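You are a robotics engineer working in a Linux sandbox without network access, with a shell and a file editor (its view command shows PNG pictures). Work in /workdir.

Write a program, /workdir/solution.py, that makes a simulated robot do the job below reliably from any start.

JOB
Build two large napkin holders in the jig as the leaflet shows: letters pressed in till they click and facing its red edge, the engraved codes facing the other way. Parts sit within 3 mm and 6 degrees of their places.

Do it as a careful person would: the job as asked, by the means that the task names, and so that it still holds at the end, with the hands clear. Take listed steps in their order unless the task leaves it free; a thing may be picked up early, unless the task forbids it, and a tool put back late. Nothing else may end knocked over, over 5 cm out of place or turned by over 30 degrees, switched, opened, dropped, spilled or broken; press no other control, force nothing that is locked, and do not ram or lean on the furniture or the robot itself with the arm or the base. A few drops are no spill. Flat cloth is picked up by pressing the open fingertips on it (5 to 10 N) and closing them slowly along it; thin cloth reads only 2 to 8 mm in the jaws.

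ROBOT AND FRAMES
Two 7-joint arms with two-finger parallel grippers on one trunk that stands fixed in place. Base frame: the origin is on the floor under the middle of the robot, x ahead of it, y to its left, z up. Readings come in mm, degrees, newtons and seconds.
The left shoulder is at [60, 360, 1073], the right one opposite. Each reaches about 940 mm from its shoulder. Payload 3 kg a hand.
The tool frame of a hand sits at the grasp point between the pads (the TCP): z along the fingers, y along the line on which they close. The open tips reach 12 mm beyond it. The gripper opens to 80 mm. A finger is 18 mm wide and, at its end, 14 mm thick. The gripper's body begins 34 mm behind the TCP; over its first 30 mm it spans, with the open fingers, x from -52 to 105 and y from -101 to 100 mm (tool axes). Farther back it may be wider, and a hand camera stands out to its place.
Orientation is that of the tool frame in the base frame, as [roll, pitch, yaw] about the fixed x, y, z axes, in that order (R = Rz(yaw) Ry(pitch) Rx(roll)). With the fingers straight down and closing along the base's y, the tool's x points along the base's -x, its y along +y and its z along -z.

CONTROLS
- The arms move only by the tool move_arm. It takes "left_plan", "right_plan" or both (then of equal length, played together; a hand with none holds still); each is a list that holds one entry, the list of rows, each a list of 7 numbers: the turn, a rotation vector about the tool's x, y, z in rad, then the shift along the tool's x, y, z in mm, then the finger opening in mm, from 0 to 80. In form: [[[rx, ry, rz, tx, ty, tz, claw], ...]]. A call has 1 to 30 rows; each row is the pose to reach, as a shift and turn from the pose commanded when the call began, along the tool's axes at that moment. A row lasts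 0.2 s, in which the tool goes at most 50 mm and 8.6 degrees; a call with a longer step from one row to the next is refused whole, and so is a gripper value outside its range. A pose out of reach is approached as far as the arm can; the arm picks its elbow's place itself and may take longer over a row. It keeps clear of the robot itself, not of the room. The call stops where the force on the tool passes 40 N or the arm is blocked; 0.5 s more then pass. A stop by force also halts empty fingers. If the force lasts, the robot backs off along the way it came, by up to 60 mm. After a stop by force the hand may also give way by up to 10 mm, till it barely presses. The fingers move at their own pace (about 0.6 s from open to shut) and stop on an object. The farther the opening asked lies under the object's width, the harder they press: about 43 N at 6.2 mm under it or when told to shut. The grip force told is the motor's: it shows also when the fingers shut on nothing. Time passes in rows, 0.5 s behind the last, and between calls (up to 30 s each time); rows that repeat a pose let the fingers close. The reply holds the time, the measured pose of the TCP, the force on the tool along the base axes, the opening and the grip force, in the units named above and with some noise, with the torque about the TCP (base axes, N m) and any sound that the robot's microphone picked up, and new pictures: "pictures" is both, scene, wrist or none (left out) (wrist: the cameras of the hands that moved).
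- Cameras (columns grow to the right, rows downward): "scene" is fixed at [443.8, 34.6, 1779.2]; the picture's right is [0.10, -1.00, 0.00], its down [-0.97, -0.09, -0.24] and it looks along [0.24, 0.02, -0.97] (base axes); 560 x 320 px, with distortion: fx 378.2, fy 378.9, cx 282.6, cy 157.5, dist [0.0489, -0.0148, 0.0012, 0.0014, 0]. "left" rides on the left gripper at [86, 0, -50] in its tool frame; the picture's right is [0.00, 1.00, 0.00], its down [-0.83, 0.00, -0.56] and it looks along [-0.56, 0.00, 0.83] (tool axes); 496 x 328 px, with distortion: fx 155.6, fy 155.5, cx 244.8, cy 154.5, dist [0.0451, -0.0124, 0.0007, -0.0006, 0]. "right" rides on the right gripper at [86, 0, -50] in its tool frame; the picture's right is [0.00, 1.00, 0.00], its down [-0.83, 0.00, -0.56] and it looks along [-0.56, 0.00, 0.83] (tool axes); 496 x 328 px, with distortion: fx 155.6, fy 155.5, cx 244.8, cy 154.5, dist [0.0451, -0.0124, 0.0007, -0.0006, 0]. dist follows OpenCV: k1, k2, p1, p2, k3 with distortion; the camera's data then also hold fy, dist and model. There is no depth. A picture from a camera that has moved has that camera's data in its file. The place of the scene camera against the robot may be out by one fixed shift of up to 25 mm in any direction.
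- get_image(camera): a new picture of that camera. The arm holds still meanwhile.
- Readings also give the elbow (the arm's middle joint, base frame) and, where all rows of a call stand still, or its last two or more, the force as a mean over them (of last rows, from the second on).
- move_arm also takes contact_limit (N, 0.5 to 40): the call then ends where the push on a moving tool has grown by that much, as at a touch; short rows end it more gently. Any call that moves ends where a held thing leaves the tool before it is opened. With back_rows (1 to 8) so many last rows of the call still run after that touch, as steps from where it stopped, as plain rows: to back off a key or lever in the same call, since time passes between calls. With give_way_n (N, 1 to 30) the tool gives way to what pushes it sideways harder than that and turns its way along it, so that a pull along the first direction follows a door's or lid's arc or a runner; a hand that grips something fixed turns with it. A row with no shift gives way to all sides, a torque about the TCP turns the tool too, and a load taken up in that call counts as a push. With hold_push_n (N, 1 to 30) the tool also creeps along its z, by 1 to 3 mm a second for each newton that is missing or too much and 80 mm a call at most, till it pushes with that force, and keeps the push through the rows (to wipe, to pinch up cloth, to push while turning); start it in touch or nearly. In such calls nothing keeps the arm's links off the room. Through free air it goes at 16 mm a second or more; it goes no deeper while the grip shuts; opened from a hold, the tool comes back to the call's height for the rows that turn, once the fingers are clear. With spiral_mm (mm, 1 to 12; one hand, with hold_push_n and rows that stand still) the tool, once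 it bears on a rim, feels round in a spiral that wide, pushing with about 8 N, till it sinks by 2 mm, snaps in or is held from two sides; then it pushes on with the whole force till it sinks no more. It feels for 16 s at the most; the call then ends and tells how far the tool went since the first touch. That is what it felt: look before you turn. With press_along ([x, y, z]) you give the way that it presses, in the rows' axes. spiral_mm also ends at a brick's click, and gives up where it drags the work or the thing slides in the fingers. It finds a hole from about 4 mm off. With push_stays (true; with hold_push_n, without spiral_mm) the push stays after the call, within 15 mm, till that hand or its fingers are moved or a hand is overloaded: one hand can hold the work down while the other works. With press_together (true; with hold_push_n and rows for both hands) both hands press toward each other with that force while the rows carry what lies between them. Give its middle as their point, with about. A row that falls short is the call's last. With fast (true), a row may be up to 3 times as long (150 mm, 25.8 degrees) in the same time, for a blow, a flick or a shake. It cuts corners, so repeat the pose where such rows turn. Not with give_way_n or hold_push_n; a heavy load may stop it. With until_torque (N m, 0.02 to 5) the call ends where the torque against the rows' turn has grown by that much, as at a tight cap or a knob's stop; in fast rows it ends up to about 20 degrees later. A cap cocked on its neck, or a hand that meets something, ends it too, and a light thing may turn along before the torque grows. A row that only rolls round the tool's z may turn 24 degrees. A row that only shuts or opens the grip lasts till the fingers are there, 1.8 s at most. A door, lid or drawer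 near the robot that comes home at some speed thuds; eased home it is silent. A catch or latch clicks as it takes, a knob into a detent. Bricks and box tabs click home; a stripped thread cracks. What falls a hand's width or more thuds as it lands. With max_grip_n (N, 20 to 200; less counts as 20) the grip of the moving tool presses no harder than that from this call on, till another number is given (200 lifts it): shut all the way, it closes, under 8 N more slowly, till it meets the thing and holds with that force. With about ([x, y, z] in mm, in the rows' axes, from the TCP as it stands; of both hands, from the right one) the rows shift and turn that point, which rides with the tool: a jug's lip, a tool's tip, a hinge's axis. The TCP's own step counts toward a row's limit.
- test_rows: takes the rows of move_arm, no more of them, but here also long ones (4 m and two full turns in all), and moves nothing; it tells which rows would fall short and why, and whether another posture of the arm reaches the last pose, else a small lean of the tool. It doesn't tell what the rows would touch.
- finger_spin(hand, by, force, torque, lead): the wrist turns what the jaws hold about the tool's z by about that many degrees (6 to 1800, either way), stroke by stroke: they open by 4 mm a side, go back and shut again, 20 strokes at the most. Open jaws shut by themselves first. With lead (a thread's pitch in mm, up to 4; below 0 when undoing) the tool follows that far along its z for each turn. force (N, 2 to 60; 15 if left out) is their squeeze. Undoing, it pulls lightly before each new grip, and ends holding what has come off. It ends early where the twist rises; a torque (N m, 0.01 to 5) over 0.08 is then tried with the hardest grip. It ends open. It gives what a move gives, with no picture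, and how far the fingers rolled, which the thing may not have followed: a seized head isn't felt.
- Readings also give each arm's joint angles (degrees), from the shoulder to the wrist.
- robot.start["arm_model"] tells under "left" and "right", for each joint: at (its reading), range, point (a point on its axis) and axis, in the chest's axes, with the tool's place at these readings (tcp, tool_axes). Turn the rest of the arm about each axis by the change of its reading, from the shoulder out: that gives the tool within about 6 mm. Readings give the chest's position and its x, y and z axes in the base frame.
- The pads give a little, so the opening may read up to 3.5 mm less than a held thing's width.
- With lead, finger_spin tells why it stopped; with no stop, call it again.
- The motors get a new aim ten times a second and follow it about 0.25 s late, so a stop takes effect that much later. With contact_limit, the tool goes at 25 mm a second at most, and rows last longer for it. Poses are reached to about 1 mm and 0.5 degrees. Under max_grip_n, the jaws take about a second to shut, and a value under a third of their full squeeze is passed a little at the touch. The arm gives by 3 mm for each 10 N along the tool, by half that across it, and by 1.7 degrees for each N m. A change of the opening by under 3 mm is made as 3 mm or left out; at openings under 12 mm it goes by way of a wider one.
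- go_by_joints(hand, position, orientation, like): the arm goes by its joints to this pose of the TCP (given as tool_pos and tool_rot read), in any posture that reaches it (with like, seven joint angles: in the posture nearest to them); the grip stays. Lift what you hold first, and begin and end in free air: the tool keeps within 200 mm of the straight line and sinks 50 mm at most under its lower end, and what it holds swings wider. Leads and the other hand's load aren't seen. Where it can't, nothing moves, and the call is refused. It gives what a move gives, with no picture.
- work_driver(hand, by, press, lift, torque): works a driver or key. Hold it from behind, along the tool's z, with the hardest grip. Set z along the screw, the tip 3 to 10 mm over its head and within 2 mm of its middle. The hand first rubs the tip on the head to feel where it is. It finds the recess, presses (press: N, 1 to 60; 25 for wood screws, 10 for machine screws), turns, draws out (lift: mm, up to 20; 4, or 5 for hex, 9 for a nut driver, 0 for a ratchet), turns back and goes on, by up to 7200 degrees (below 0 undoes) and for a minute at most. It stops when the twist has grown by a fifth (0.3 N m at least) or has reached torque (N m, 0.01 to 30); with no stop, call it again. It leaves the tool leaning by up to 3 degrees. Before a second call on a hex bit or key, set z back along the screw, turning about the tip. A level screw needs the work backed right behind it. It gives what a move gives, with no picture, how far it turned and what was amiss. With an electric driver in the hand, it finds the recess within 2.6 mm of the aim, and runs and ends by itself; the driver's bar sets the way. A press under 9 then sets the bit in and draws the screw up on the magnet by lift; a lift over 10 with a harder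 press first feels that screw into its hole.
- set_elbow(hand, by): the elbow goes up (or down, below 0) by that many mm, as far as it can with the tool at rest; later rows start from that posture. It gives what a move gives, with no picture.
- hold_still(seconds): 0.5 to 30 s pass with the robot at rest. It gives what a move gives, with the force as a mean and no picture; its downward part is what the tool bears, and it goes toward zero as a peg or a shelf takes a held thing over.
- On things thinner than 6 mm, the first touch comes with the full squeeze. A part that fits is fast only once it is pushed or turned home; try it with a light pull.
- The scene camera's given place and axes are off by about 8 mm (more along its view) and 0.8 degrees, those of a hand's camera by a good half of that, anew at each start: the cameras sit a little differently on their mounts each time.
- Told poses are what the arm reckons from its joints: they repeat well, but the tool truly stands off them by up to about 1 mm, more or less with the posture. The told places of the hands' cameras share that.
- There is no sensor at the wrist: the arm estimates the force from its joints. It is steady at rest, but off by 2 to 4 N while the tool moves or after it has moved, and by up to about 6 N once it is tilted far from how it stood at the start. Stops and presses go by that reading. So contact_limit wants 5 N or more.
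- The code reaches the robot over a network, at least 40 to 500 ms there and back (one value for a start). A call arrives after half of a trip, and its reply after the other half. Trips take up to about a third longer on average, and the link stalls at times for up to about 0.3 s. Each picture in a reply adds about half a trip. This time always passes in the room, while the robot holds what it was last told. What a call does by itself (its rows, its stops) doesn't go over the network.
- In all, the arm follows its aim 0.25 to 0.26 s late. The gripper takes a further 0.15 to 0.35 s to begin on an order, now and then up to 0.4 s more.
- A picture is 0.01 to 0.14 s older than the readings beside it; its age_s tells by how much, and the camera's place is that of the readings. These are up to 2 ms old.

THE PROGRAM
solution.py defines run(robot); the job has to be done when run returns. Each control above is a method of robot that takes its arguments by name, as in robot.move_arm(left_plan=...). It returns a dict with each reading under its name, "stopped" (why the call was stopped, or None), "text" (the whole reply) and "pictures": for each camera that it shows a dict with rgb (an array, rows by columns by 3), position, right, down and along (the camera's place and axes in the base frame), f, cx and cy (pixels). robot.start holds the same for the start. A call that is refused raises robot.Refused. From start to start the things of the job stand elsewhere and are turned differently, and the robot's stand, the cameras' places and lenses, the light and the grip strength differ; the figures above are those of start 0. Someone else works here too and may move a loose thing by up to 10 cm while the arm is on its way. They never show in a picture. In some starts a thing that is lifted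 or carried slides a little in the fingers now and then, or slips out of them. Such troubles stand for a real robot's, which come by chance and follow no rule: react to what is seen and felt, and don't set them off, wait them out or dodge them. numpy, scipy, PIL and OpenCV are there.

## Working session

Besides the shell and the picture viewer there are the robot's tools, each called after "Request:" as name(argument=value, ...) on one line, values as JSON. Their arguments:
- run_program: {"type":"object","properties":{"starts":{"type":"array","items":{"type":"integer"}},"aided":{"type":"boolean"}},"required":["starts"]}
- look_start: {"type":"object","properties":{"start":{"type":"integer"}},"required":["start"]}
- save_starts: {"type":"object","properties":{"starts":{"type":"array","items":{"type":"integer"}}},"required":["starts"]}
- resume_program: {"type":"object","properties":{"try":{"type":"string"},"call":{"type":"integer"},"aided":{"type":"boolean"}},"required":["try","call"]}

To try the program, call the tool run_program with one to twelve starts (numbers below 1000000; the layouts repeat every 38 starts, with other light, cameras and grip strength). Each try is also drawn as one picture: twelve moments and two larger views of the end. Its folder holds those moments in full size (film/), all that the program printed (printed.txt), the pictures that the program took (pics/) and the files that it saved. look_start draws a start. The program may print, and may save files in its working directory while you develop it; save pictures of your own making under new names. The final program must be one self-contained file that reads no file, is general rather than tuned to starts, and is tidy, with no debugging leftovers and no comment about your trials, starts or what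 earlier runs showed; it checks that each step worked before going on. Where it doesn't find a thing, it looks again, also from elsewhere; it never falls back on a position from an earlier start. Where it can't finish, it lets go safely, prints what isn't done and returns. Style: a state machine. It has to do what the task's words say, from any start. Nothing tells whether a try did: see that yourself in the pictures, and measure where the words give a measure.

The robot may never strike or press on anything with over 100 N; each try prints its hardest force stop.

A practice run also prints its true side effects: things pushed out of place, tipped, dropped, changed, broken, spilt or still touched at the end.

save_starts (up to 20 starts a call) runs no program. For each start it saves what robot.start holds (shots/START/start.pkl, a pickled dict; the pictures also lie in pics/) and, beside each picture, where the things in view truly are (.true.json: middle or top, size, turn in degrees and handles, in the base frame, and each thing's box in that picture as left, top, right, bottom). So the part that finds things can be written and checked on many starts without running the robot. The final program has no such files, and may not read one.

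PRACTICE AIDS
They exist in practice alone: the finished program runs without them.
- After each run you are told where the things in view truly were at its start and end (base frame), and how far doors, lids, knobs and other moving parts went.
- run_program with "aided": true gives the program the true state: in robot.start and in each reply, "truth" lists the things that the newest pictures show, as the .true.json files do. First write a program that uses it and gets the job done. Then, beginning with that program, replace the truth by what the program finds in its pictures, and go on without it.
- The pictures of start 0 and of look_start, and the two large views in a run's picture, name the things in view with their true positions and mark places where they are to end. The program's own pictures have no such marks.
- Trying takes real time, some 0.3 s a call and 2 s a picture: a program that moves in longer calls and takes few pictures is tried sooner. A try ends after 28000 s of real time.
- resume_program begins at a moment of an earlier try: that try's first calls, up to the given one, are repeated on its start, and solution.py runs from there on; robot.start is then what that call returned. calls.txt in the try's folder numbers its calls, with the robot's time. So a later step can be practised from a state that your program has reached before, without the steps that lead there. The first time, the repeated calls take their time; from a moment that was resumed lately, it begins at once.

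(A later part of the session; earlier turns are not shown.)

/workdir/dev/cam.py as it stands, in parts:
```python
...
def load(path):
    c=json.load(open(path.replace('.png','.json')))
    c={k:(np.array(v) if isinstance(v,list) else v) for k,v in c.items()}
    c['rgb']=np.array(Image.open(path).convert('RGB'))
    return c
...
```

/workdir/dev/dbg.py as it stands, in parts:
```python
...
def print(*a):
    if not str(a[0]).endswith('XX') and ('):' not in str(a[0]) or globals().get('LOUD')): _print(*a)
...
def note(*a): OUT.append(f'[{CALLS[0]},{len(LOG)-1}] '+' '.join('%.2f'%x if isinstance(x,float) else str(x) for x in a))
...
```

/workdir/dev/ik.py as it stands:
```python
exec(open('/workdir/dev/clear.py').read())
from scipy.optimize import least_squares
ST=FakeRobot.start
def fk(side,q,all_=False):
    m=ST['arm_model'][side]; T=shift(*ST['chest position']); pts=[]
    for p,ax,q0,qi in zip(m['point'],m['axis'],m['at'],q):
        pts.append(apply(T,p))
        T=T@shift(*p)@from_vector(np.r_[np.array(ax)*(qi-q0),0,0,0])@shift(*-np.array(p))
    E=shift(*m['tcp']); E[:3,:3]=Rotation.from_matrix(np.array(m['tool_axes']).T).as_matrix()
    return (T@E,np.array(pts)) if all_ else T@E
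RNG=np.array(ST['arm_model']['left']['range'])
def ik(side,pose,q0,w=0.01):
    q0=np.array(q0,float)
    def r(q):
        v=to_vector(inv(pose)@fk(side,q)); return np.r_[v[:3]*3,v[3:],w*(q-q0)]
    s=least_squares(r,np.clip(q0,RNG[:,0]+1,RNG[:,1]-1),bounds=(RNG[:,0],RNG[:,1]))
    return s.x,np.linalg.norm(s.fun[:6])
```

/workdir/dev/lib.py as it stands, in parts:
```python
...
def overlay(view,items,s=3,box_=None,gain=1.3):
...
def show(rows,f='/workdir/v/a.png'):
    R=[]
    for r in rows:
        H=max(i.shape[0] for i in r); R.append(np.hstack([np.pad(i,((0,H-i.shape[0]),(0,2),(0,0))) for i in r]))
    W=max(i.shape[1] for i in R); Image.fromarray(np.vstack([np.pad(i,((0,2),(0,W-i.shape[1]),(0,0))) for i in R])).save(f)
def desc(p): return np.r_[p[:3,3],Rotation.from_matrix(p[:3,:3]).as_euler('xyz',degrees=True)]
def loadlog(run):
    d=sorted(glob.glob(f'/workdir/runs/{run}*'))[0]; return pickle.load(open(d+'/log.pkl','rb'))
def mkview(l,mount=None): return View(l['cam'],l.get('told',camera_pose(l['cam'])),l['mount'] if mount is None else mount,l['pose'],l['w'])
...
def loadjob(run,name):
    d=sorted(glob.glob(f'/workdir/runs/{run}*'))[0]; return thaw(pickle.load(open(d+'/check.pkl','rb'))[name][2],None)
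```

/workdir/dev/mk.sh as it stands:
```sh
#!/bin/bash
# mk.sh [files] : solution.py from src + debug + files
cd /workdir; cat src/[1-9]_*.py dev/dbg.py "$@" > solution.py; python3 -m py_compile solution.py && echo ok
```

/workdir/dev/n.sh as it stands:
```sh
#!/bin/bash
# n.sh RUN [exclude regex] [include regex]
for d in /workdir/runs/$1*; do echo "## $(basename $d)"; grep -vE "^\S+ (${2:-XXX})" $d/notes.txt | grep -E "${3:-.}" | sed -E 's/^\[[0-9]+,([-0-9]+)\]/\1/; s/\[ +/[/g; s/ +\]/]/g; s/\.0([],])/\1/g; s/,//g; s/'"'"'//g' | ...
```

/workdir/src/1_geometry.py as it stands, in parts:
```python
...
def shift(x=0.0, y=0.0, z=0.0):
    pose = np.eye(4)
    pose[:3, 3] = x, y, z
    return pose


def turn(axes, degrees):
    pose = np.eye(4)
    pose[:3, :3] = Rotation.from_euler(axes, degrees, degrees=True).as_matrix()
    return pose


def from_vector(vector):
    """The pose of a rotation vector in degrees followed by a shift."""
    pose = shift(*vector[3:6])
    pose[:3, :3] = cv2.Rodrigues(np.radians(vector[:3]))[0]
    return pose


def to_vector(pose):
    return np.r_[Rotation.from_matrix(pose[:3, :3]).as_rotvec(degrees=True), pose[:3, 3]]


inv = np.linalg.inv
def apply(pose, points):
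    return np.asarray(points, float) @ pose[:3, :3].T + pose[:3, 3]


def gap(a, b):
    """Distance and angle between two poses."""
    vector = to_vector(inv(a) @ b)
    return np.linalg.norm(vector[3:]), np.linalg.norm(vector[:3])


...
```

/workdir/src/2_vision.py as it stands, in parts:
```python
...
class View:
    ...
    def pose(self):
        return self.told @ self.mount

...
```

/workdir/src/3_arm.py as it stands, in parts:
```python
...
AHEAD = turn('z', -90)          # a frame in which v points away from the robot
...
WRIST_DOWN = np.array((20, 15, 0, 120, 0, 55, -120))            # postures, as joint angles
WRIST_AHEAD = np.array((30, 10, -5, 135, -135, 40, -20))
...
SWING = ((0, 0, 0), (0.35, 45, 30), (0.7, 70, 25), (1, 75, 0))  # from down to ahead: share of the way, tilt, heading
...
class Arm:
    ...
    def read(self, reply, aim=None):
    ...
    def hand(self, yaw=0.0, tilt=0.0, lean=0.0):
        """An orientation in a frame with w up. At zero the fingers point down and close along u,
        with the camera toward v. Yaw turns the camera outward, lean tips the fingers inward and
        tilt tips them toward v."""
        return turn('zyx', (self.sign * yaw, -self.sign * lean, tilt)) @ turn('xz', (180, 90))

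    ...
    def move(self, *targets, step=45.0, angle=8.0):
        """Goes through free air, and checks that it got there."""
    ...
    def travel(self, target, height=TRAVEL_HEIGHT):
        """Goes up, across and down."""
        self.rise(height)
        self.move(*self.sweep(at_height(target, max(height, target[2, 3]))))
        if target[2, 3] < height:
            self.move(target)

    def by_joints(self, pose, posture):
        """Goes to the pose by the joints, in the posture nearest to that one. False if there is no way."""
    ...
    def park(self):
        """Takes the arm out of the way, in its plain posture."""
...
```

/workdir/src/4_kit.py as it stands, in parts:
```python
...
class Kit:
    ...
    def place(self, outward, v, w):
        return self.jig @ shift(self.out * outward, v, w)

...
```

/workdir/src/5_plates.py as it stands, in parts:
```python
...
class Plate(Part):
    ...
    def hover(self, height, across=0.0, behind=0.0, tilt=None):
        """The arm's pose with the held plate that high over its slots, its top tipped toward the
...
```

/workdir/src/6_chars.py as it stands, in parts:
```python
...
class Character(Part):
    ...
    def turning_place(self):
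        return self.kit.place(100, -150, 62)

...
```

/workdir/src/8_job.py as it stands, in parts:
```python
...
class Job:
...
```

View /workdir/v/a.png

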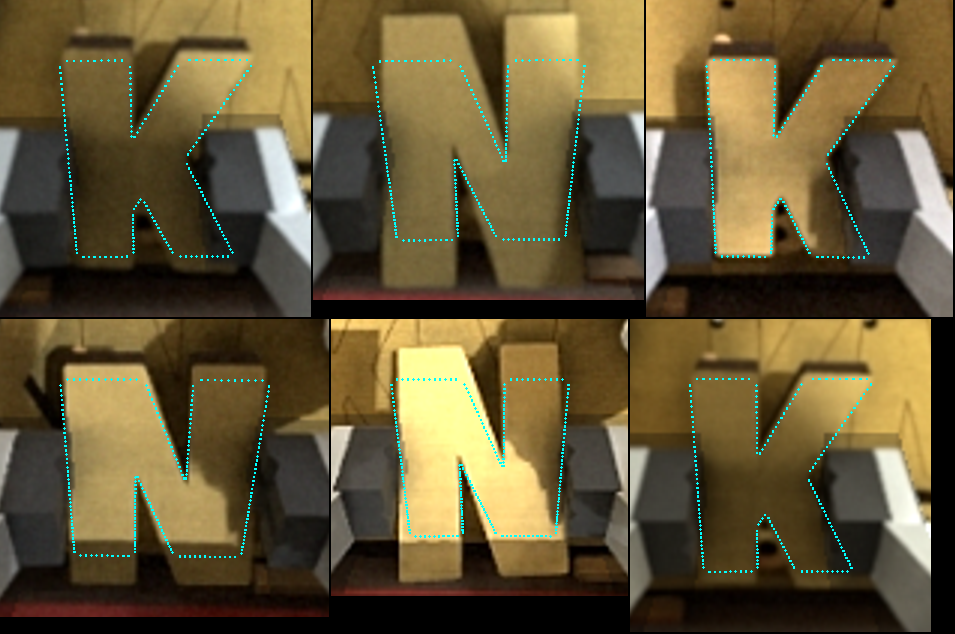

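```bash
cd /workdir; W=150 dev/n.sh 070_start26 'XXX' | grep -A22 "INSTALL:right_K " | cut -c1-150; W=150 dev/n.sh 070_start26 'XXX' | grep -A5 "INSTALL:left_K " | cut -c1-150;  W=150 dev/n.sh 070_start12 'XXX' | grep -B3 -A6 -E "INSTALL:left_(first_8|5) " | cut -c1-150; python3 - <<'E'
exec(open('/workdir/dev/lib.py').read())
for r,ii in (('070_start26',(75,76,107,108,111,112)),('070_start12',(56,57,58,65,66))):
    L=loadlog(r)
    for i in ii: print(r,i,L[i]['side'],L[i]['q'])
E
```

```text
107 == INSTALL:right_K 1507
107 joints right [55. 41. -40. 118. -79. 12. -46.] 3.4
107 joints right [19. 36. 6. 122. -122. 59. -22.] 2.3
107 joints right [32. 35. -11. 127. -155. 56. -2.] 1.6
108 plate [-0.55 0.74 0.01 0.73 0.79 -0.24] 2 0.85
109 in hand [-0.44 0.18 2.6 -0.] 0.35 25.50
109 FAILED INSTALL right K it has slid in the fingers
109 == RECOVER:right_K 1526
109 end []
109 joints right [20. 36. 6. 122. -122. 60. -22.] 1.6
109 joints right [55. 41. -41. 118. -79. 12. -45.] 2.3
109 joints right [1. 35. 15. 112. -15. 35. -155.] 3.4
109 == FIND:right_K+ 1548
111 find right K [-0.54 -0.11 -2.04 -0.42 -0.32 0.77] 0.96 0
111 == TAKE:right_K+ 1554
111 touch -0.14 [-2.8 -3.3 3.7]
111 grip [0.1 -0.2 0.17 0.04 -0.03 0.11]
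111 seize right K 25.50 26.70
111 == INSTALL:right_K+ 1578
111 joints right [55. 41. -40. 118. -78. 12. -46.] 3.3
111 joints right [20. 36. 6. 121. -121. 60. -23.] 2.4
111 joints right [32. 35. -11. 127. -155. 56. -2.] 1.6
112 plate [-0.47 0.46 0.01 0.5 0.74 -0.73] 2 0.81
75 == INSTALL:left_K 874
75 joints left [38. 44. -1. 98. -71. 43. -56.] 3.0
75 joints left [46. 48. -4. 100. -96. 59. -35.] 1.4
75 joints left [37. 43. 1. 109. -133. 55. -21.] 1.7
76 plate [0.4 -0.42 0. -1.18 0.86 0.16] 2 0.75
77 in hand [0.01 0.13 0.39 -0.01] 0.97 25.50
58 touch 0.06 [-2.8 1.9 5.4]
58 grip [-0.1 0.18 -0.05 0.09 0.3 0.11]
58 seize left first 8 17.80 19.25
58 == INSTALL:left_first_8 610
58 joints left [56. 42. -43. 118. -80. 10. -45.] 3.7
58 ! go_by_joints stopped (left hand): the held thing left the tool; the commanded pose is now the measured one
58 FAILED INSTALL left first 8 it slipped out of the left hand
58 == RECOVER:left_first_8 618
58 end []
58 joints left [19. 36. 6. 122. -123. 59. -22.] 1.7
--
66 touch 0.53 [-4.6 0.2 6.]
66 grip [-0. -0. -0.18 0.26 -0.07 -0.1]
66 seize left 5 17.60 18.80
66 == INSTALL:left_5 730
66 joints left [56. 42. -42. 118. -79. 11. -45.] 3.6
66 ! go_by_joints stopped (left hand): the held thing left the tool; the commanded pose is now the measured one
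66 FAILED INSTALL left 5 it slipped out of the left hand
66 == RECOVER:left_5 736
66 == SEARCH:left_5 739
66 joints left [36. -1. -20. 129. -0. 52. -119.] 2.9
070_start26 75 left [  30.2   37.7   -1.6  107.1   -7.6   27.7 -144.5]
070_start26 76 left [  41.    52.1   -4.4  104.9 -140.7   78.8  -11.9]
070_start26 107 right [   6.7   31.3    5.   119.4  -18.6   22.7 -133.1]
070_start26 108 right [  35.2   46.1  -10.9  119.  -151.3   81.    -0.4]
070_start26 111 right [  -2.2   30.8   12.5  122.   -21.9   20.2 -152.5]
070_start26 112 right [  34.9   45.5  -11.2  119.6 -152.9   80.2    0.4]
070_start12 56 left [  20.5   32.7    6.6  114.2 -159.9   29.6   -8.1]
070_start12 57 left [  16.5   29.6   -1.6  114.9    8.8   62.9 -171.2]
070_start12 58 left [  15.3   35.3   -1.5  104.8    8.    67.4 -171.3]
070_start12 65 left [   2.1   27.4    8.1  120.5    0.4   55.9 -170.3]
070_start12 66 left [   2.    32.8    7.9  111.    -0.7   60.3 -170.6]
```

```bash
cd /workdir; cat > dev/a4.py <<'E'
exec(open('/workdir/dev/ik.py').read())
np.set_printoptions(precision=0,suppress=True,linewidth=200)
job=loadjob('070_start26','INSTALL:right_K'); arm=job.arms[1]; place=job.part.turning_place()
Q=[np.array([1,35,15,112,-15,35,-155.])]
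got=[[55,41,-40,118,-79,12,-46],[19,36,6,122,-122,59,-22],[32,35,-11,127,-155,56,-2]]
for (share,tilt,outward),g in zip(SWING[1:],got):
    p=place@turn('z',arm.sign*outward)@arm.hand(0,tilt); like=WRIST_DOWN+share*(WRIST_AHEAD-WRIST_DOWN)
    q,e=ik('right',p,like,0.003); print(like,'mine',q,np.linalg.norm(q-like).round(),'got',g,np.linalg.norm(g-like).round(), gap(p,fk('right',g)))
    a,b=Q[-1],np.array(g); Q.append(b)
    T=[apply(inv(place),fk('right',a+(b-a)*t)[:3,3]) for t in np.linspace(0,1,11)]; print('   dev',np.min(T,0),np.max(T,0))
E
python3 dev/a4.py; python3 - <<'E'
import pickle
s=pickle.load(open('/workdir/shots/36/start.pkl','rb'))
print(s['arm_model']['right'])
E
```

```text
[ 24.  13.  -2. 125. -47.  50. -85.] mine [ 23.  33.  -5. 117. -95.  30. -44.] 69.0 got [55, 41, -40, 118, -79, 12, -46] 85.0 (np.float64(2.5922034908868476), np.float64(0.5734277866494366))
   dev [ -5.  -5. -34.] [13.  1. -0.]
[ 27.  12.  -4. 130. -94.  44. -50.] mine [  29.   36.   -4.  121. -119.   55.  -20.] 48.0 got [19, 36, 6, 122, -122, 59, -22] 51.0 (np.float64(7.04308889458885), np.float64(0.5614479418516702))
   dev [ -1. -27. -43.] [31. -2. -1.]
[  30   10   -5  135 -135   40  -20] mine [  26.   35.   -6.  127. -156.   57.   -4.] 41.0 got [32, 35, -11, 127, -155, 56, -2] 41.0 (np.float64(2.3439998511150146), np.float64(0.5241762327562108))
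   dev [-0. -2. -2.] [6. 3. 2.]
{'at': [5.81, -22.94, 7.07, 142.81, 3.01, 59.97, 10.69], 'range': [[-164.0, 164.0], [-99.0, 99.0], [-164.0, 164.0], [6.0, 174.0], [-164.0, 164.0], [-33.0, 179.0], [-209.0, 119.0]], 'point': [[60.0, -360.0, 0.0], [60.0, -360.0, 0.0], [-62.5, -372.5, 291.0], [11.4, -354.7, 322.9], [377.8, -280.6, 202.3], [377.8, -280.6, 202.3], [464.4, -264.3, 95.4]], 'axis': [[0.0, 0.0, 1.0], [-0.1013, 0.9949, 0.0], [-0.3878, -0.0395, 0.9209], [-0.2133, 0.9758, -0.048], [0.8509, 0.1614, -0.4999], [-0.1878, 0.9822, -0.0025], [0.0011, -0.0023, -1.0]], 'slides': [False, False, False, False, False, False, False], 'tcp': [464.5, -264.6, -4.6], 'tool_axes': [[-1.0, -0.0023, -0.0011], [-0.0023, 1.0, -0.0023], [0.0011, -0.0023, -1.0]]}
```

```bash
cd /workdir; cat > dev/e20.py <<'E'

from scipy.optimize import least_squares
def fk(robot,side,q):
    m=robot.start['arm_model'][side]; T=shift(*robot.start['chest position'])
    for p,ax,q0,qi in zip(m['point'],m['axis'],m['at'],q):
        T=T@shift(*p)@from_vector(np.r_[np.array(ax)*(qi-q0),0,0,0])@shift(*-np.array(p))
    E=shift(*m['tcp']); E[:3,:3]=Rotation.from_matrix(np.array(m['tool_axes']).T).as_matrix()
    return T@E
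def ik(robot,side,pose,q0):
    def r(q):
        v=to_vector(inv(pose)@fk(robot,side,q)); return np.r_[v[:3]*3,v[3:],0.003*(q-q0)]
    return least_squares(r,q0).x
def main(robot):
    job=Job(robot); job.park()
    feet=[t['centre'] for t in robot.start['truth'] if 'foot' in t['name']]
    F,cy=feet[0][0],(feet[0][1]+feet[1][1])/2
    jig=shift(F+200.5,cy,748)@AHEAD; note('layout',F,cy)
    for arm in job.arms:
        place=jig@shift(-arm.sign*100,-150,130)
        S=[(0,0,0),(0.25,35,65),(0.5,55,50),(0.75,72,30),(1,75,0)]
        P=[place@turn('z',arm.sign*h)@arm.hand(-h if t<40 else -h*0.3,t) for s,t,h in S]
        P=[place@turn('z',arm.sign*h)@arm.hand(y,t) for (s,t,h),y in zip(S,(0,-35,0,0,0))]
        arm.travel(P[0]); note(arm.side,'start',arm.joints.round())
        try:
            for k in range(2):
                for path in (P[1:],P[-2::-1]):
                    out=[]
                    for p in path: arm.move(p); out.append(arm.joints.round().astype(int))
                    note(' rows',*out)
        except Failed as e: note('F',e)
        arm.park(); arm.travel(P[0])
        q0=arm.joints
        for (s,t,h),p in zip(S[1:],P[1:]):
            q=ik(robot,arm.side,p,q0+s*(WRIST_AHEAD+(0,25,0,-15,0,0,0)-q0)); ok=arm.by_joints(p,q); note(' like',q.round(),ok,(arm.joints-q).round())
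        arm.park()
E
dev/mk.sh dev/e20.py
```

```text
ok
```

Request:
run_program(starts=[5,9,17], aided=true)

```text
start 5: the program ran to its end; ended at 134 s after 72 calls; force stops 0; side effects: none; picture: runs/071_start5/film.png
truly, at the start (base frame, mm): large slotted foot middle [505.0, 420.0, 758.0], turned -90.0 degrees; large engraved plate middle [595.0, 420.0, 804.0], turned -90.0 degrees; large drilled plate middle [728.0, 420.0, 797.0], turned -90.0 degrees; large slotted foot middle [505.0, -210.0, 758.0], turned -90.0 degrees; large engraved plate middle [595.0, -210.0, 804.0], turned -90.0 degrees; large drilled plate middle [727.0, -210.0, 797.0], turned -90.0 degrees; large letter k middle [576.0, 246.0, 755.0], turned -90.0 degrees; large letter n middle [576.0, 174.0, 755.0], turned -90.0 degrees; large digit eight middle [508.0, 210.0, 755.0], turned -90.0 degrees; large digit five middle [508.0, 262.0, 755.0], turned -90.0 degrees; large digit eight middle [508.0, 158.0, 755.0], turned -90.0 degrees; large letter k middle [576.0, -36.0, 755.0], turned -90.0 degrees; large letter n middle [576.0, 36.0, 755.0], turned -90.0 degrees; large digit eight middle [508.0, 52.0, 755.0], turned -90.0 degrees; large digit five middle [508.0, -52.0, 755.0], turned -90.0 degrees; large digit eight middle [508.0, 0.0, 755.0], turned -90.0 degrees
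truly, at the end (base frame, mm): large slotted foot middle [505.0, 420.0, 758.0], turned -90.0 degrees; large engraved plate middle [595.0, 420.0, 804.0], turned -90.0 degrees; large drilled plate middle [728.0, 420.0, 797.0], turned -90.0 degrees; large slotted foot middle [505.0, -210.0, 758.0], turned -90.0 degrees; large engraved plate middle [595.0, -210.0, 804.0], turned -90.0 degrees; large drilled plate middle [727.0, -210.0, 797.0], turned -90.0 degrees; large letter k middle [576.0, 246.0, 755.0], turned -90.0 degrees; large letter n middle [576.0, 174.0, 755.0], turned -90.0 degrees; large digit eight middle [508.0, 210.0, 755.0], turned -90.0 degrees; large digit five middle [508.0, 262.0, 755.0], turned -90.0 degrees; large digit eight middle [508.0, 158.0, 755.0], turned -90.0 degrees; large letter k middle [576.0, -36.0, 755.0], turned -90.0 degrees; large letter n middle [576.0, 36.0, 755.0], turned -90.0 degrees; large digit eight middle [508.0, 52.0, 755.0], turned -90.0 degrees; large digit five middle [508.0, -52.0, 755.0], turned -90.0 degrees; large digit eight middle [508.0, 0.0, 755.0], turned -90.0 degrees

start 9: the program ran to its end; ended at 138 s after 72 calls; force stops 0; side effects: none; picture: runs/071_start9/film.png
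truly, at the start (base frame, mm): large slotted foot middle [505.0, 220.0, 758.0], turned -90.0 degrees; large engraved plate middle [595.0, 220.0, 804.0], turned -90.0 degrees; large drilled plate middle [728.0, 220.0, 797.0], turned -90.0 degrees; large slotted foot middle [505.0, -410.0, 758.0], turned -90.0 degrees; large engraved plate middle [595.0, -410.0, 804.0], turned -90.0 degrees; large drilled plate middle [728.0, -410.0, 797.0], turned -90.0 degrees; large letter k middle [576.0, 46.0, 755.0], turned -90.0 degrees; large letter n middle [576.0, -26.0, 755.0], turned -90.0 degrees; large digit eight middle [508.0, 10.0, 755.0], turned -90.0 degrees; large digit five middle [508.0, 62.0, 755.0], turned -90.0 degrees; large digit eight middle [508.0, -42.0, 755.0], turned -90.0 degrees; large letter k middle [576.0, -236.0, 755.0], turned -90.0 degrees; large letter n middle [576.0, -164.0, 755.0], turned -90.0 degrees; large digit eight middle [508.0, -148.0, 755.0], turned -90.0 degrees; large digit five middle [508.0, -252.0, 755.0], turned -90.0 degrees; large digit eight middle [508.0, -200.0, 755.0], turned -90.0 degrees
truly, at the end (base frame, mm): large slotted foot middle [505.0, 220.0, 758.0], turned -90.0 degrees; large engraved plate middle [595.0, 220.0, 804.0], turned -90.0 degrees; large drilled plate middle [728.0, 220.0, 797.0], turned -90.0 degrees; large slotted foot middle [505.0, -410.0, 758.0], turned -90.0 degrees; large engraved plate middle [595.0, -410.0, 804.0], turned -90.0 degrees; large drilled plate middle [728.0, -410.0, 797.0], turned -90.0 degrees; large letter k middle [576.0, 46.0, 755.0], turned -90.0 degrees; large letter n middle [576.0, -26.0, 755.0], turned -90.0 degrees; large digit eight middle [508.0, 10.0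, 755.0], turned -90.0 degrees; large digit five middle [508.0, 62.0, 755.0], turned -90.0 degrees; large digit eight middle [508.0, -42.0, 755.0], turned -90.0 degrees; large letter k middle [576.0, -236.0, 755.0], turned -90.0 degrees; large letter n middle [576.0, -164.0, 755.0], turned -90.0 degrees; large digit eight middle [508.0, -148.0, 755.0], turned -90.0 degrees; large digit five middle [508.0, -252.0, 755.0], turned -90.0 degrees; large digit eight middle [508.0, -200.0, 755.0], turned -90.0 degrees

start 17: the program ran to its end; ended at 133 s after 72 calls; force stops 0; side effects: none; picture: runs/071_start17/film.png
truly, at the start (base frame, mm): large slotted foot middle [655.0, 370.0, 758.0], turned -90.0 degrees; large engraved plate middle [745.0, 370.0, 804.0], turned -90.0 degrees; large drilled plate middle [878.0, 370.0, 797.0], turned -90.0 degrees; large slotted foot middle [655.0, -260.0, 758.0], turned -90.0 degrees; large engraved plate middle [745.0, -260.0, 804.0], turned -90.0 degrees; large drilled plate middle [878.0, -260.0, 797.0], turned -90.0 degrees; large letter k middle [726.0, 196.0, 755.0], turned -90.0 degrees; large letter n middle [726.0, 124.0, 755.0], turned -90.0 degrees; large digit eight middle [658.0, 160.0, 755.0], turned -90.0 degrees; large digit five middle [658.0, 212.0, 755.0], turned -90.0 degrees; large digit eight middle [658.0, 108.0, 755.0], turned -90.0 degrees; large letter k middle [726.0, -86.0, 755.0], turned -90.0 degrees; large letter n middle [726.0, -14.0, 755.0], turned -90.0 degrees; large digit eight middle [658.0, 2.0, 755.0], turned -90.0 degrees; large digit five middle [658.0, -102.0, 755.0], turned -90.0 degrees; large digit eight middle [658.0, -50.0, 755.0], turned -90.0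 degrees
truly, at the end (base frame, mm): large slotted foot middle [655.0, 370.0, 758.0], turned -90.0 degrees; large engraved plate middle [745.0, 370.0, 804.0], turned -90.0 degrees; large drilled plate middle [878.0, 370.0, 797.0], turned -90.0 degrees; large slotted foot middle [655.0, -260.0, 758.0], turned -90.0 degrees; large engraved plate middle [745.0, -260.0, 804.0], turned -90.0 degrees; large drilled plate middle [878.0, -260.0, 797.0], turned -90.0 degrees; large letter k middle [726.0, 196.0, 755.0], turned -90.0 degrees; large letter n middle [726.0, 124.0, 755.0], turned -90.0 degrees; large digit eight middle [658.0, 160.0, 755.0], turned -90.0 degrees; large digit five middle [658.0, 212.0, 755.0], turned -90.0 degrees; large digit eight middle [658.0, 108.0, 755.0], turned -90.0 degrees; large letter k middle [726.0, -86.0, 755.0], turned -90.0 degrees; large letter n middle [726.0, -14.0, 755.0], turned -90.0 degrees; large digit eight middle [658.0, 2.0, 755.0], turned -90.0 degrees; large digit five middle [658.0, -102.0, 755.0], turned -90.0 degrees; large digit eight middle [658.0, -50.0, 755.0], turned -90.0 degrees
```

```bash
cd /workdir; W=200 dev/n.sh 071 'joints'
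```

```text
## 071_start17
-1 layout 655.00 55.00
-1 left start [18. 35. -0. 97. -0. 47. -162.]
-1 rows [46 40 -26 98 -26 49 -106] [65 47 -44 105 -42 38 -63] [80 62 -64 111 -70 18 -35] [79 58 -60 112 -153 26 32]
-1 rows [82 65 -66 112 -67 15 -36] [66 47 -45 105 -41 37 -64] [46 40 -26 98 -26 49 -107] [19 35 -2 97 1 47 -163]
-1 rows [46 40 -26 97 -25 49 -107] [65 47 -45 105 -41 37 -64] [82 64 -65 112 -68 16 -36] [79 59 -60 112 -153 25 32]
-1 rows [77 56 -59 111 -77 23 -33] [62 45 -40 104 -46 40 -61] [43 39 -22 97 -28 49 -105] [16 35 2 97 -1 47 -162]
-1 like [31. 38. -8. 96. -39. 54. -99.] True [-1. -0. 1. -0. -1. 0. 1.]
-1 like [33. 37. -6. 102. -70. 54. -51.] True [-0. 0. 0. -0. -0. 0. 0.]
-1 like [32. 35. -4. 111. -106. 56. -34.] True [0. 0. -0. -0. -0. 0. 0.]
-1 like [28. 31. -6. 118. -151. 45. -12.] True [1. 0. -1. -0. 0. -0. 0.]
-1 right start [23. 42. 4. 85. -3. 53. -152.]
-1 rows [48 49 -20 80 -23 61 -104] [62 51 -34 88 -38 52 -64] [76 56 -49 99 -63 35 -47] [82 64 -62 100 -130 16 14]
-1 rows [78 59 -53 100 -59 33 -48] [65 53 -37 89 -35 51 -66] [49 49 -21 80 -22 61 -104] [26 42 0 85 0 53 -154]
-1 rows [49 49 -21 79 -21 61 -104] [65 53 -38 89 -35 51 -66] [78 58 -52 100 -60 33 -48] [84 67 -64 99 -131 13 18]
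-1 rows [80 61 -55 100 -56 30 -50] [66 54 -39 89 -33 50 -67] [50 49 -23 80 -20 61 -105] [27 42 -1 84 1 53 -155]
-1 like [36. 47. -3. 79. -36. 65. -98.] True [-0. 0. 1. -0. -0. 0. 0.]
-1 like [39. 46. -2. 86. -63. 65. -55.] True [0. 0. -0. -0. 0. -0. -0.]
-1 like [38. 43. -0. 98. -96. 62. -42.] True [1. -0. -1. 0. 0. -1. 0.]
-1 like [34. 37. -3. 108. -136. 45. -23.] True [-0. -0. 0. -0. -0. -0. 0.]
## 071_start5
-1 layout 505.00 105.00
-1 left start [13. 13. 4. 134. -2. 33. -162.]
-1 rows [36 16 -10 131 -48 45 -86] [45 18 -15 133 -76 52 -37] [50 19 -17 140 -107 59 -20] [46 15 -20 148 -152 57 -3]
-1 rows [49 19 -16 140 -107 59 -20] [44 18 -14 133 -76 52 -36] [34 16 -9 131 -49 45 -86] [11 13 6 134 -3 33 -161]
-1 rows [36 16 -11 131 -48 45 -86] [46 18 -16 134 -76 51 -37] [50 19 -18 140 -107 59 -20] [47 16 -21 148 -152 57 -3]
-1 rows [52 19 -19 140 -107 58 -20] [46 18 -16 134 -75 51 -37] [36 16 -11 131 -48 45 -86] [13 13 4 134 -2 33 -161]
-1 like [34. 16. -9. 131. -49. 46. -86.] True [1. -0. -1. 0. 0. 0. -0.]
-1 like [35. 18. -5. 133. -78. 54. -36.] True [1. -0. -1. 0. 0. -0. -0.]
-1 like [35. 18. -3. 140. -109. 63. -21.] True [2. -0. -1. -0. 0. -0. 0.]
-1 like [31. 14. -6. 149. -152. 59. -7.] True [-0. 0. 0. 0. -0. 0. 0.]
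-1 right start [28. 26. 8. 113. -6. 41. -140.]
-1 rows [52 33 -9 102 -32 62 -86] [67 36 -20 106 -49 62 -48] [76 37 -26 114 -76 58 -36] [79 32 -34 126 -120 46 -14]
-1 rows [76 37 -27 114 -76 59 -36] [67 36 -20 105 -49 62 -48] [55 33 -12 103 -31 61 -86] [29 26 7 113 -4 41 -141]
-1 rows [54 33 -10 103 -31 61 -86] [68 37 -22 106 -48 62 -48] [77 37 -28 114 -75 58 -36] [81 33 -36 125 -119 45 -13]
-1 rows [78 38 -29 115 -75 57 -36] [69 37 -22 105 -48 62 -48] [54 33 -11 102 -31 61 -87] [31 26 6 113 -4 41 -141]
-1 like [43. 33. 2. 102. -38. 64. -82.] True [-1. 0. 1. -0. -0. 0. 1.]
-1 like [47. 35. 3. 104. -61. 71. -43.] True [-0. -0. 0. -0. -0. -0. 0.]
-1 like [47. 34. 5. 114. -89. 73. -34.] True [0. -0. -0. 0. -0. -0. 0.]
-1 like [43. 27. 3. 127. -125. 59. -23.] True [0. 0. -0. -0. 0. 0. -0.]
## 071_start9
-1 layout 505.00 -95.00
-1 left start [29. 25. 7. 114. -4. 40. -142.]
-1 rows [53 32 -11 104 -32 60 -86] [68 36 -22 108 -49 61 -48] [77 36 -28 116 -76 58 -35] [80 32 -35 127 -120 46 -13]
-1 rows [79 37 -31 116 -75 56 -36] [69 36 -23 107 -48 61 -48] [55 32 -13 105 -31 60 -87] [30 25 6 114 -4 40 -142]
-1 rows [56 32 -14 105 -30 60 -87] [69 36 -23 108 -49 60 -48] [79 37 -31 116 -75 56 -36] [82 32 -37 126 -120 44 -12]
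-1 rows [80 38 -32 116 -74 56 -36] [70 36 -25 108 -48 60 -48] [56 32 -14 104 -30 60 -87] [31 25 5 114 -4 40 -142]
-1 like [44. 32. 0. 104. -38. 63. -83.] True [0. 0. -0. -0. 0. 0. 0.]
-1 like [47. 34. 2. 106. -61. 70. -43.] True [-0. 0. 0. -0. -0. 0. 0.]
-1 like [47. 33. 4. 116. -89. 72. -34.] True [0. 0. -0. -0. 0. -0. -0.]
-1 like [43. 26. 3. 129. -126. 59. -22.] True [-0. 0. 0. -0. -0. 0. 0.]
-1 right start [15. 14. 4. 133. -2. 34. -160.]
-1 rows [38 17 -11 130 -47 46 -86] [47 19 -16 133 -74 52 -37] [52 20 -18 139 -105 58 -20] [49 16 -22 148 -150 56 -4]
-1 rows [53 20 -20 139 -105 58 -20] [48 19 -17 133 -74 52 -37] [38 17 -11 130 -48 46 -86] [14 14 5 133 -2 33 -161]
-1 rows [37 17 -11 130 -48 46 -86] [49 19 -18 132 -73 52 -38] [54 20 -21 139 -105 58 -20] [51 16 -24 148 -150 57 -3]
-1 rows [56 20 -22 139 -105 58 -20] [50 19 -19 133 -74 51 -37] [39 17 -13 130 -47 45 -86] [15 14 3 133 -1 33 -161]
-1 like [35. 17. -9. 130. -48. 46. -85.] True [-0. -0. 0. 0. -0. -0. 0.]
-1 like [36. 18. -5. 132. -76. 55. -36.] True [-1. -0. 1. 0. -0. -0. -0.]
-1 like [36. 19. -2. 139. -107. 63. -22.] True [-0. 0. 0. -0. 0. 0. -0.]
-1 like [31. 15. -5. 148. -151. 59. -7.] True [1. 0. -1. 0. -0. 0. 0.]
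```

```bash
cd /workdir; W=150 dev/n.sh 070_start19 'joints' | head -36; for s in 26 17 13 3 10; do W=120 dev/n.sh 070_start$s 'joints' | grep -A13 -E "== FIND:.*engraved_plate " | grep -vE "==|seize|^--" | awk '/insert/{n++; if(n>3) next} /find/{n=0} {print}' | head -14; done
```

```text
## 070_start19
-1 == SURVEY 0
0 jig 0.91 0.99
11 touch 0.05 [-1.3 1. 4.8]
11 mount [-0.37 -0.44 -0.13 -5.87 3.07 11.54] 0.10 12
13 pocket [705.57 42.97 753.7 -0.07 0.07 -89.91] 0.53
24 touch -2.18 [-0.1 0.7 2.8]
24 mount [-0.69 -0.02 -0.28 0.52 -1.47 0.04] 0.09 22
26 pocket [705.03 -148.05 752.2 -0.13 0.16 -89.71] 0.51
26 == SEARCH:left_N 171
29 examine left N [-15.87 11.71 -0.55 0.14 0.08 0.01] 0.97
29 == RESTOCK:left_N 199
29 grasp left 0 0.18 0.35 [-0.01 8. 0. 0.1] 1334
29 seize left N 37.60 38.60
29 laid 3.05 [-1.8 1.8 6.5]
29 == SEARCH:right_N 244
32 examine right N [-16.93 11.22 0.81 0.17 -0.31 -0.38] 0.83
32 == RESTOCK:right_N 264
32 grasp right 90 0.04 0.04 [-0. -0. 0. 90.08] 1428
32 seize right N 51.40 52.40
32 laid 4.11 [-0.4 -1.7 8.]
32 == FIND:left_foot 308
33 find left foot [-7.5 0.27 -0.36 -0.15 0.01 -0.03] 1.00 0
33 == TAKE:left_foot 314
34 find left foot [-0.58 -0.74 -0.17 0.14 0.03 0.22] 1.00 0
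34 seize left foot 56.90 58.00
34 == INSTALL:left_foot 336
35 held [-0.2 -0.17 0.67 0.18 0.15 0.24] 0.89
36 held [0. 0.01 -0.05 -0.16 0.03 -0.13] 0.74
36 down 1.00 0.00 0.00 5.24 [-5.6 2. 12.1]
36 down 1.00 -1.20 0.00 5.24 [-6.9 2.4 11.3]
36 down 1.00 1.20 0.00 5.14 [-6.1 0.1 12.7]
36 down 1.00 0.00 -1.20 5.24 [-3.6 1.3 12.]
36 down 1.00 0.00 1.20 6.64 [-9.9 3.7 14.8]
36 down 1.00 -1.20 -1.20 5.14 [-4.4 2.9 12.8]
36 down 1.00 -1.20 1.20 6.34 [-8. 3.1 13.3]
155 find left engraved plate [0.21 0.66 0.18 -0.11 0.02 0.17] 0.75 0
157 front [-1.29 0.5 -0.15 3.04 -0.81 0.32] 0.73 0
157 rear [-2.05 -0.04 -0.03 -0. -0. -0.58] 0.07
157 insert 0.00 0.00 [0.34 9.96 -0.66 0.08 0.08 0.09] [-2. 0.2 9.6]
157 insert -1.60 0.00 [-1.86 9.96 -0.52 0.08 0.08 0.09] [-3. -0.4 9.8]
157 insert 1.60 0.00 [1.04 9.76 -0.92 0.24 0.09 0.09] [-1.2 -1. 10.7]
161 find right engraved plate [2.7 0.94 -0.12 -0.1 -0.1 -0.01] 0.62 0
163 front [1.29 -0.24 0.13 -0.26 0.08 -0.13] 0.77 6
163 rear [-2.04 -0.05 -2.23 -0.06 0.26 -1.57] 0.30
163 insert 0.00 0.00 [1.7 9.02 -1.34 0.25 -0.02 -0.59] [-0.1 -2.1 8.2]
163 insert -1.60 0.00 [-1.01 0.33 -0.72 0.16 0.03 -0.49] [0.4 0.4 4.9]
164 rear [-0.92 -0.06 -1.16 -1.79 0.13 -0.19] 0.77
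165 front [-0.46 0.34 1.42 4.68 -0.82 0.31] 0.62 0
165 rear [-0.74 1.89 0.94 0.88 0.16 0.22] 0.69
112 find left engraved plate [-1.74 0.34 -0.26 0.07 0.01 0.08] 0.69 0
114 front [0.18 0.08 -0.9 0.31 -0.29 -0.09] 0.88 0
114 rear [2.28 0.04 -0.1 0. -0.01 1.14] 0.56
114 insert 0.00 0.00 [-1.46 8.82 3.99 5.21 -0.06 0.62] [-1.5 4.1 4.5]
114 insert -1.60 0.00 [-2.16 8.81 4.71 5.12 -0.12 0.61] [0.9 2.5 4.5]
114 insert 1.60 0.00 [1.34 0.51 4.41 5.12 -0.02 0.61] [0.2 5. 5.2]
115 rear [1.69 -1.6 0.09 -0.02 0.03 0.16] 0.83
117 find right engraved plate [2.28 -0.76 0.22 0.18 0.04 0.18] 0.60 0
119 front [0.59 1.98 -1.17 0.4 0.34 -0.14] 0.85 0
119 rear [-1.12 0.01 1.37 -0.01 -0.14 -0.92] 0.35
119 insert 0.00 0.00 [0.17 5.99 6.72 7.69 -0.03 -0.16] [1.7 -1.7 4.]
119 insert -1.60 0.00 [-1.33 5.99 6.72 7.69 -0.03 -0.16] [0.4 -1.2 4.6]
119 insert 1.60 0.00 [1.08 6.07 7.02 7.68 -0.03 -0.26] [1.4 0.3 5.3]
120 rear [-0.92 2.1 0.25 0.04 -0.01 -0.09] 0.75
136 find left engraved plate [-0.22 -1.28 0.54 -0.15 -0.02 0.26] 0.73 0
138 front [-1.46 0.38 -1.1 1.08 -0.64 -0.14] 0.72 0
138 rear [-0.44 -0.01 0.26 0.01 0.03 -0.81] 0.22
138 insert 0.00 0.00 [0.35 8.19 -0.52 0.16 0.12 0.04] [-0.7 0.7 6.3]
138 insert -1.60 0.00 [-0.57 0.35 -0.45 0.33 0.24 0.24] [-1.9 -2.4 6.4]
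139 rear [0.5 0.75 0.16 0.11 -0.01 0.02] 0.74
141 find right engraved plate [-1.81 0.31 0.74 -0.1 -0.23 -0.54] 0.55 0
143 front [0.01 -0.4 0.65 -0.08 0.73 -0.25] 0.68 4
143 rear [1.38 0.03 -1.6 -0.02 0.18 0.13] 0.36
143 insert 0.00 0.00 [1.04 8.99 -0.95 0.08 -0.13 -0.44] [-1.8 -1.2 9.3]
143 insert -1.60 0.00 [-1.19 9. -0.77 0.16 -0.09 -0.34] [-1.8 1.2 9.3]
143 insert 1.60 0.00 [1.62 8.61 -0.74 0.08 -0.03 -0.34] [-2. 0.1 10.1]
135 find left engraved plate [-0.33 0.05 0.03 -0.42 0.29 0.21] 0.69 0
137 front [-0.44 -0.28 -1.76 0.19 -0.2 0.28] 0.83 6
137 rear [5.29 -0.15 2.45 0.09 0.24 0.02] 0.63
137 insert 0.00 0.00 [-0.29 9.1 -0.86 -0.08 0.13 0.39] [0.3 -0.3 6.6]
137 insert -1.60 0.00 [-1.78 8.8 -0.45 -0.08 0.03 0.29] [1.3 1.1 8.1]
137 insert 1.60 0.00 [1.23 8.9 -0.4 0. 0.08 0.29] [0.3 0.7 6.8]
141 find right engraved plate [0.73 -0.75 0.23 0.21 0.02 0.34] 0.60 0
143 front [-1.19 1.01 0.88 0.69 0.66 -0.2] 0.95 0
143 rear [-1.4 0.02 -0.75 -0.01 0.08 -0.51] 0.52
143 insert 0.00 0.00 [0.44 -0.89 -0.18 -0.16 -0.04 0.04] [-1.7 0.5 2.8]
144 rear [-0.98 0.18 0.06 0.48 -0.08 -0.11] 0.82
145 front [-0.38 -0.21 -1.07 0.36 -0.42 0.26] 0.83 6
145 rear [0.6 -0.24 -0.17 -0.14 -0.01 0.29] 0.78
146 front [-1.13 1.05 1.18 0.67 0.65 -0.37] 0.84 0
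131 find left engraved plate [-0.07 -0.23 0.7 -0.08 0.04 0.18] 0.77 0
133 front [-1.45 0.08 -0.96 0.34 -1.11 0.15] 0.88 0
133 rear [0.63 0.01 -0.43 -0. -0.05 0.25] 0.21
133 insert 0.00 0.00 [0.48 -0.19 -0.42 -0.08 0.02 0.36] [-1.3 1.1 3.6]
134 rear [0.14 0.27 -0.09 -0.34 0.01 0.2] 0.69
136 find right engraved plate [1.08 -1.5 0.59 0.2 -0.02 0.13] 0.65 0
138 front [0.69 -0.84 0.38 -0.24 0.09 -0.04] 0.77 6
138 rear [1.11 0.07 -0. 0. -0. 3.37] 0.22
138 insert 0.00 0.00 [-0. 10.4 -0.5 -0.31 -0.23 -0.25] [-0.8 -1. 10.2]
138 insert -1.60 0.00 [-1.2 10.3 -1.22 -0.23 -0.3 -0.24] [-1.6 -1.9 9.6]
138 insert 1.60 0.00 [2.1 10.2 -1.1 -0.31 -0.23 -0.25] [0.1 -1.8 9.3]
```

```bash
cd /workdir; cat > dev/a5.py <<'E'
exec(open('/workdir/dev/lib.py').read())
rows=[]
for spec in sys.argv[1:]:
    row=[]
    for item in spec.split(','):
        run,i,name=item.split(':',2); L=loadlog(run); l=L[int(i)]; job=loadjob(run,name); p=job.part
        v=mkview(l); pose=p.hover(45)@p.arm.held
        row.append(overlay(v,[(p.shape,pose)],2,True,1.3))
        t=[t for t in l['truth'] if 'engraved' in t['name'] and t['centre'][2]>820]; print(t and (t[0]['centre'],t[0]['yaw'],t[0]['tilt']),desc(pose@shift(0,0,-2.75)))
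    rows.append(row)
show(rows)
E
python3 dev/a5.py 070_start26:157:INSTALL:left_engraved_plate,070_start26:163:INSTALL:right_engraved_plate,070_start13:143:INSTALL:right_engraved_plate 070_start3:137:INSTALL:left_engraved_plate,070_start10:138:INSTALL:right_engraved_plate,070_start17:119:INSTALL:right_engraved_plate
```

```text
([825.0, 1.0, 849.0], 89.0, 90) [824.02  -0.61 850.89  90.     0.   -90.92]
([827.0, -189.0, 848.0], 90.0, 90) [ 827.03 -190.58  849.46   90.      0.    -90.05]
([824.0, -190.0, 850.0], 92.0, 90) [ 824.48 -187.63  851.3    90.      0.    -87.83]
([828.0, 150.0, 850.0], 89.0, 90) [828.26 150.37 850.38  90.     0.   -90.68]
([828.0, -142.0, 851.0], 90.0, 90) [ 828.38 -141.05  850.48   90.      0.    -90.02]
([869.0, -40.0, 851.0], 90.0, 83) [869.08 -41.11 851.26  97.     0.   -90.3 ]
```

View /workdir/v/a.png

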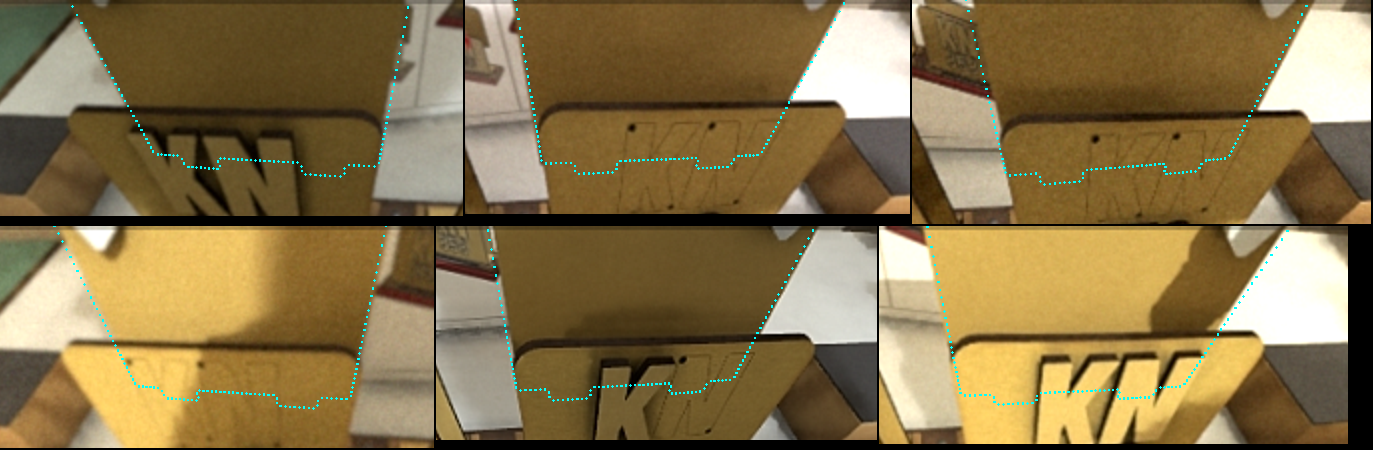

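```bash
cd /workdir; python3 - <<'E'
import re
for s in (4,11,13,26,10):
    print('##',s)
    on=False;line=''
    for l in open(f'/workdir/runs/070_start{s}/notes.txt'):
        t=l.split('] ',1)[1].strip()
        if t.startswith('=='): on='engraved' in t and 'INSTALL' in t; 
        if not on:
            if 'insert' in line or 'i' in line and len(line)>150: print(line[:330])
            line=''; continue
        n=re.findall(r'-?\d+\.\d*',t)
        if t.startswith(('front','rear')): line+=t[:1]+'(%s) '%' '.join('%.1f'%float(x) for x in n[:7])
        if t.startswith('insert'): line+='i%.0f '%float(n[3])
E
```

```text
## 4
## 11
## 13
## 26
## 10
```

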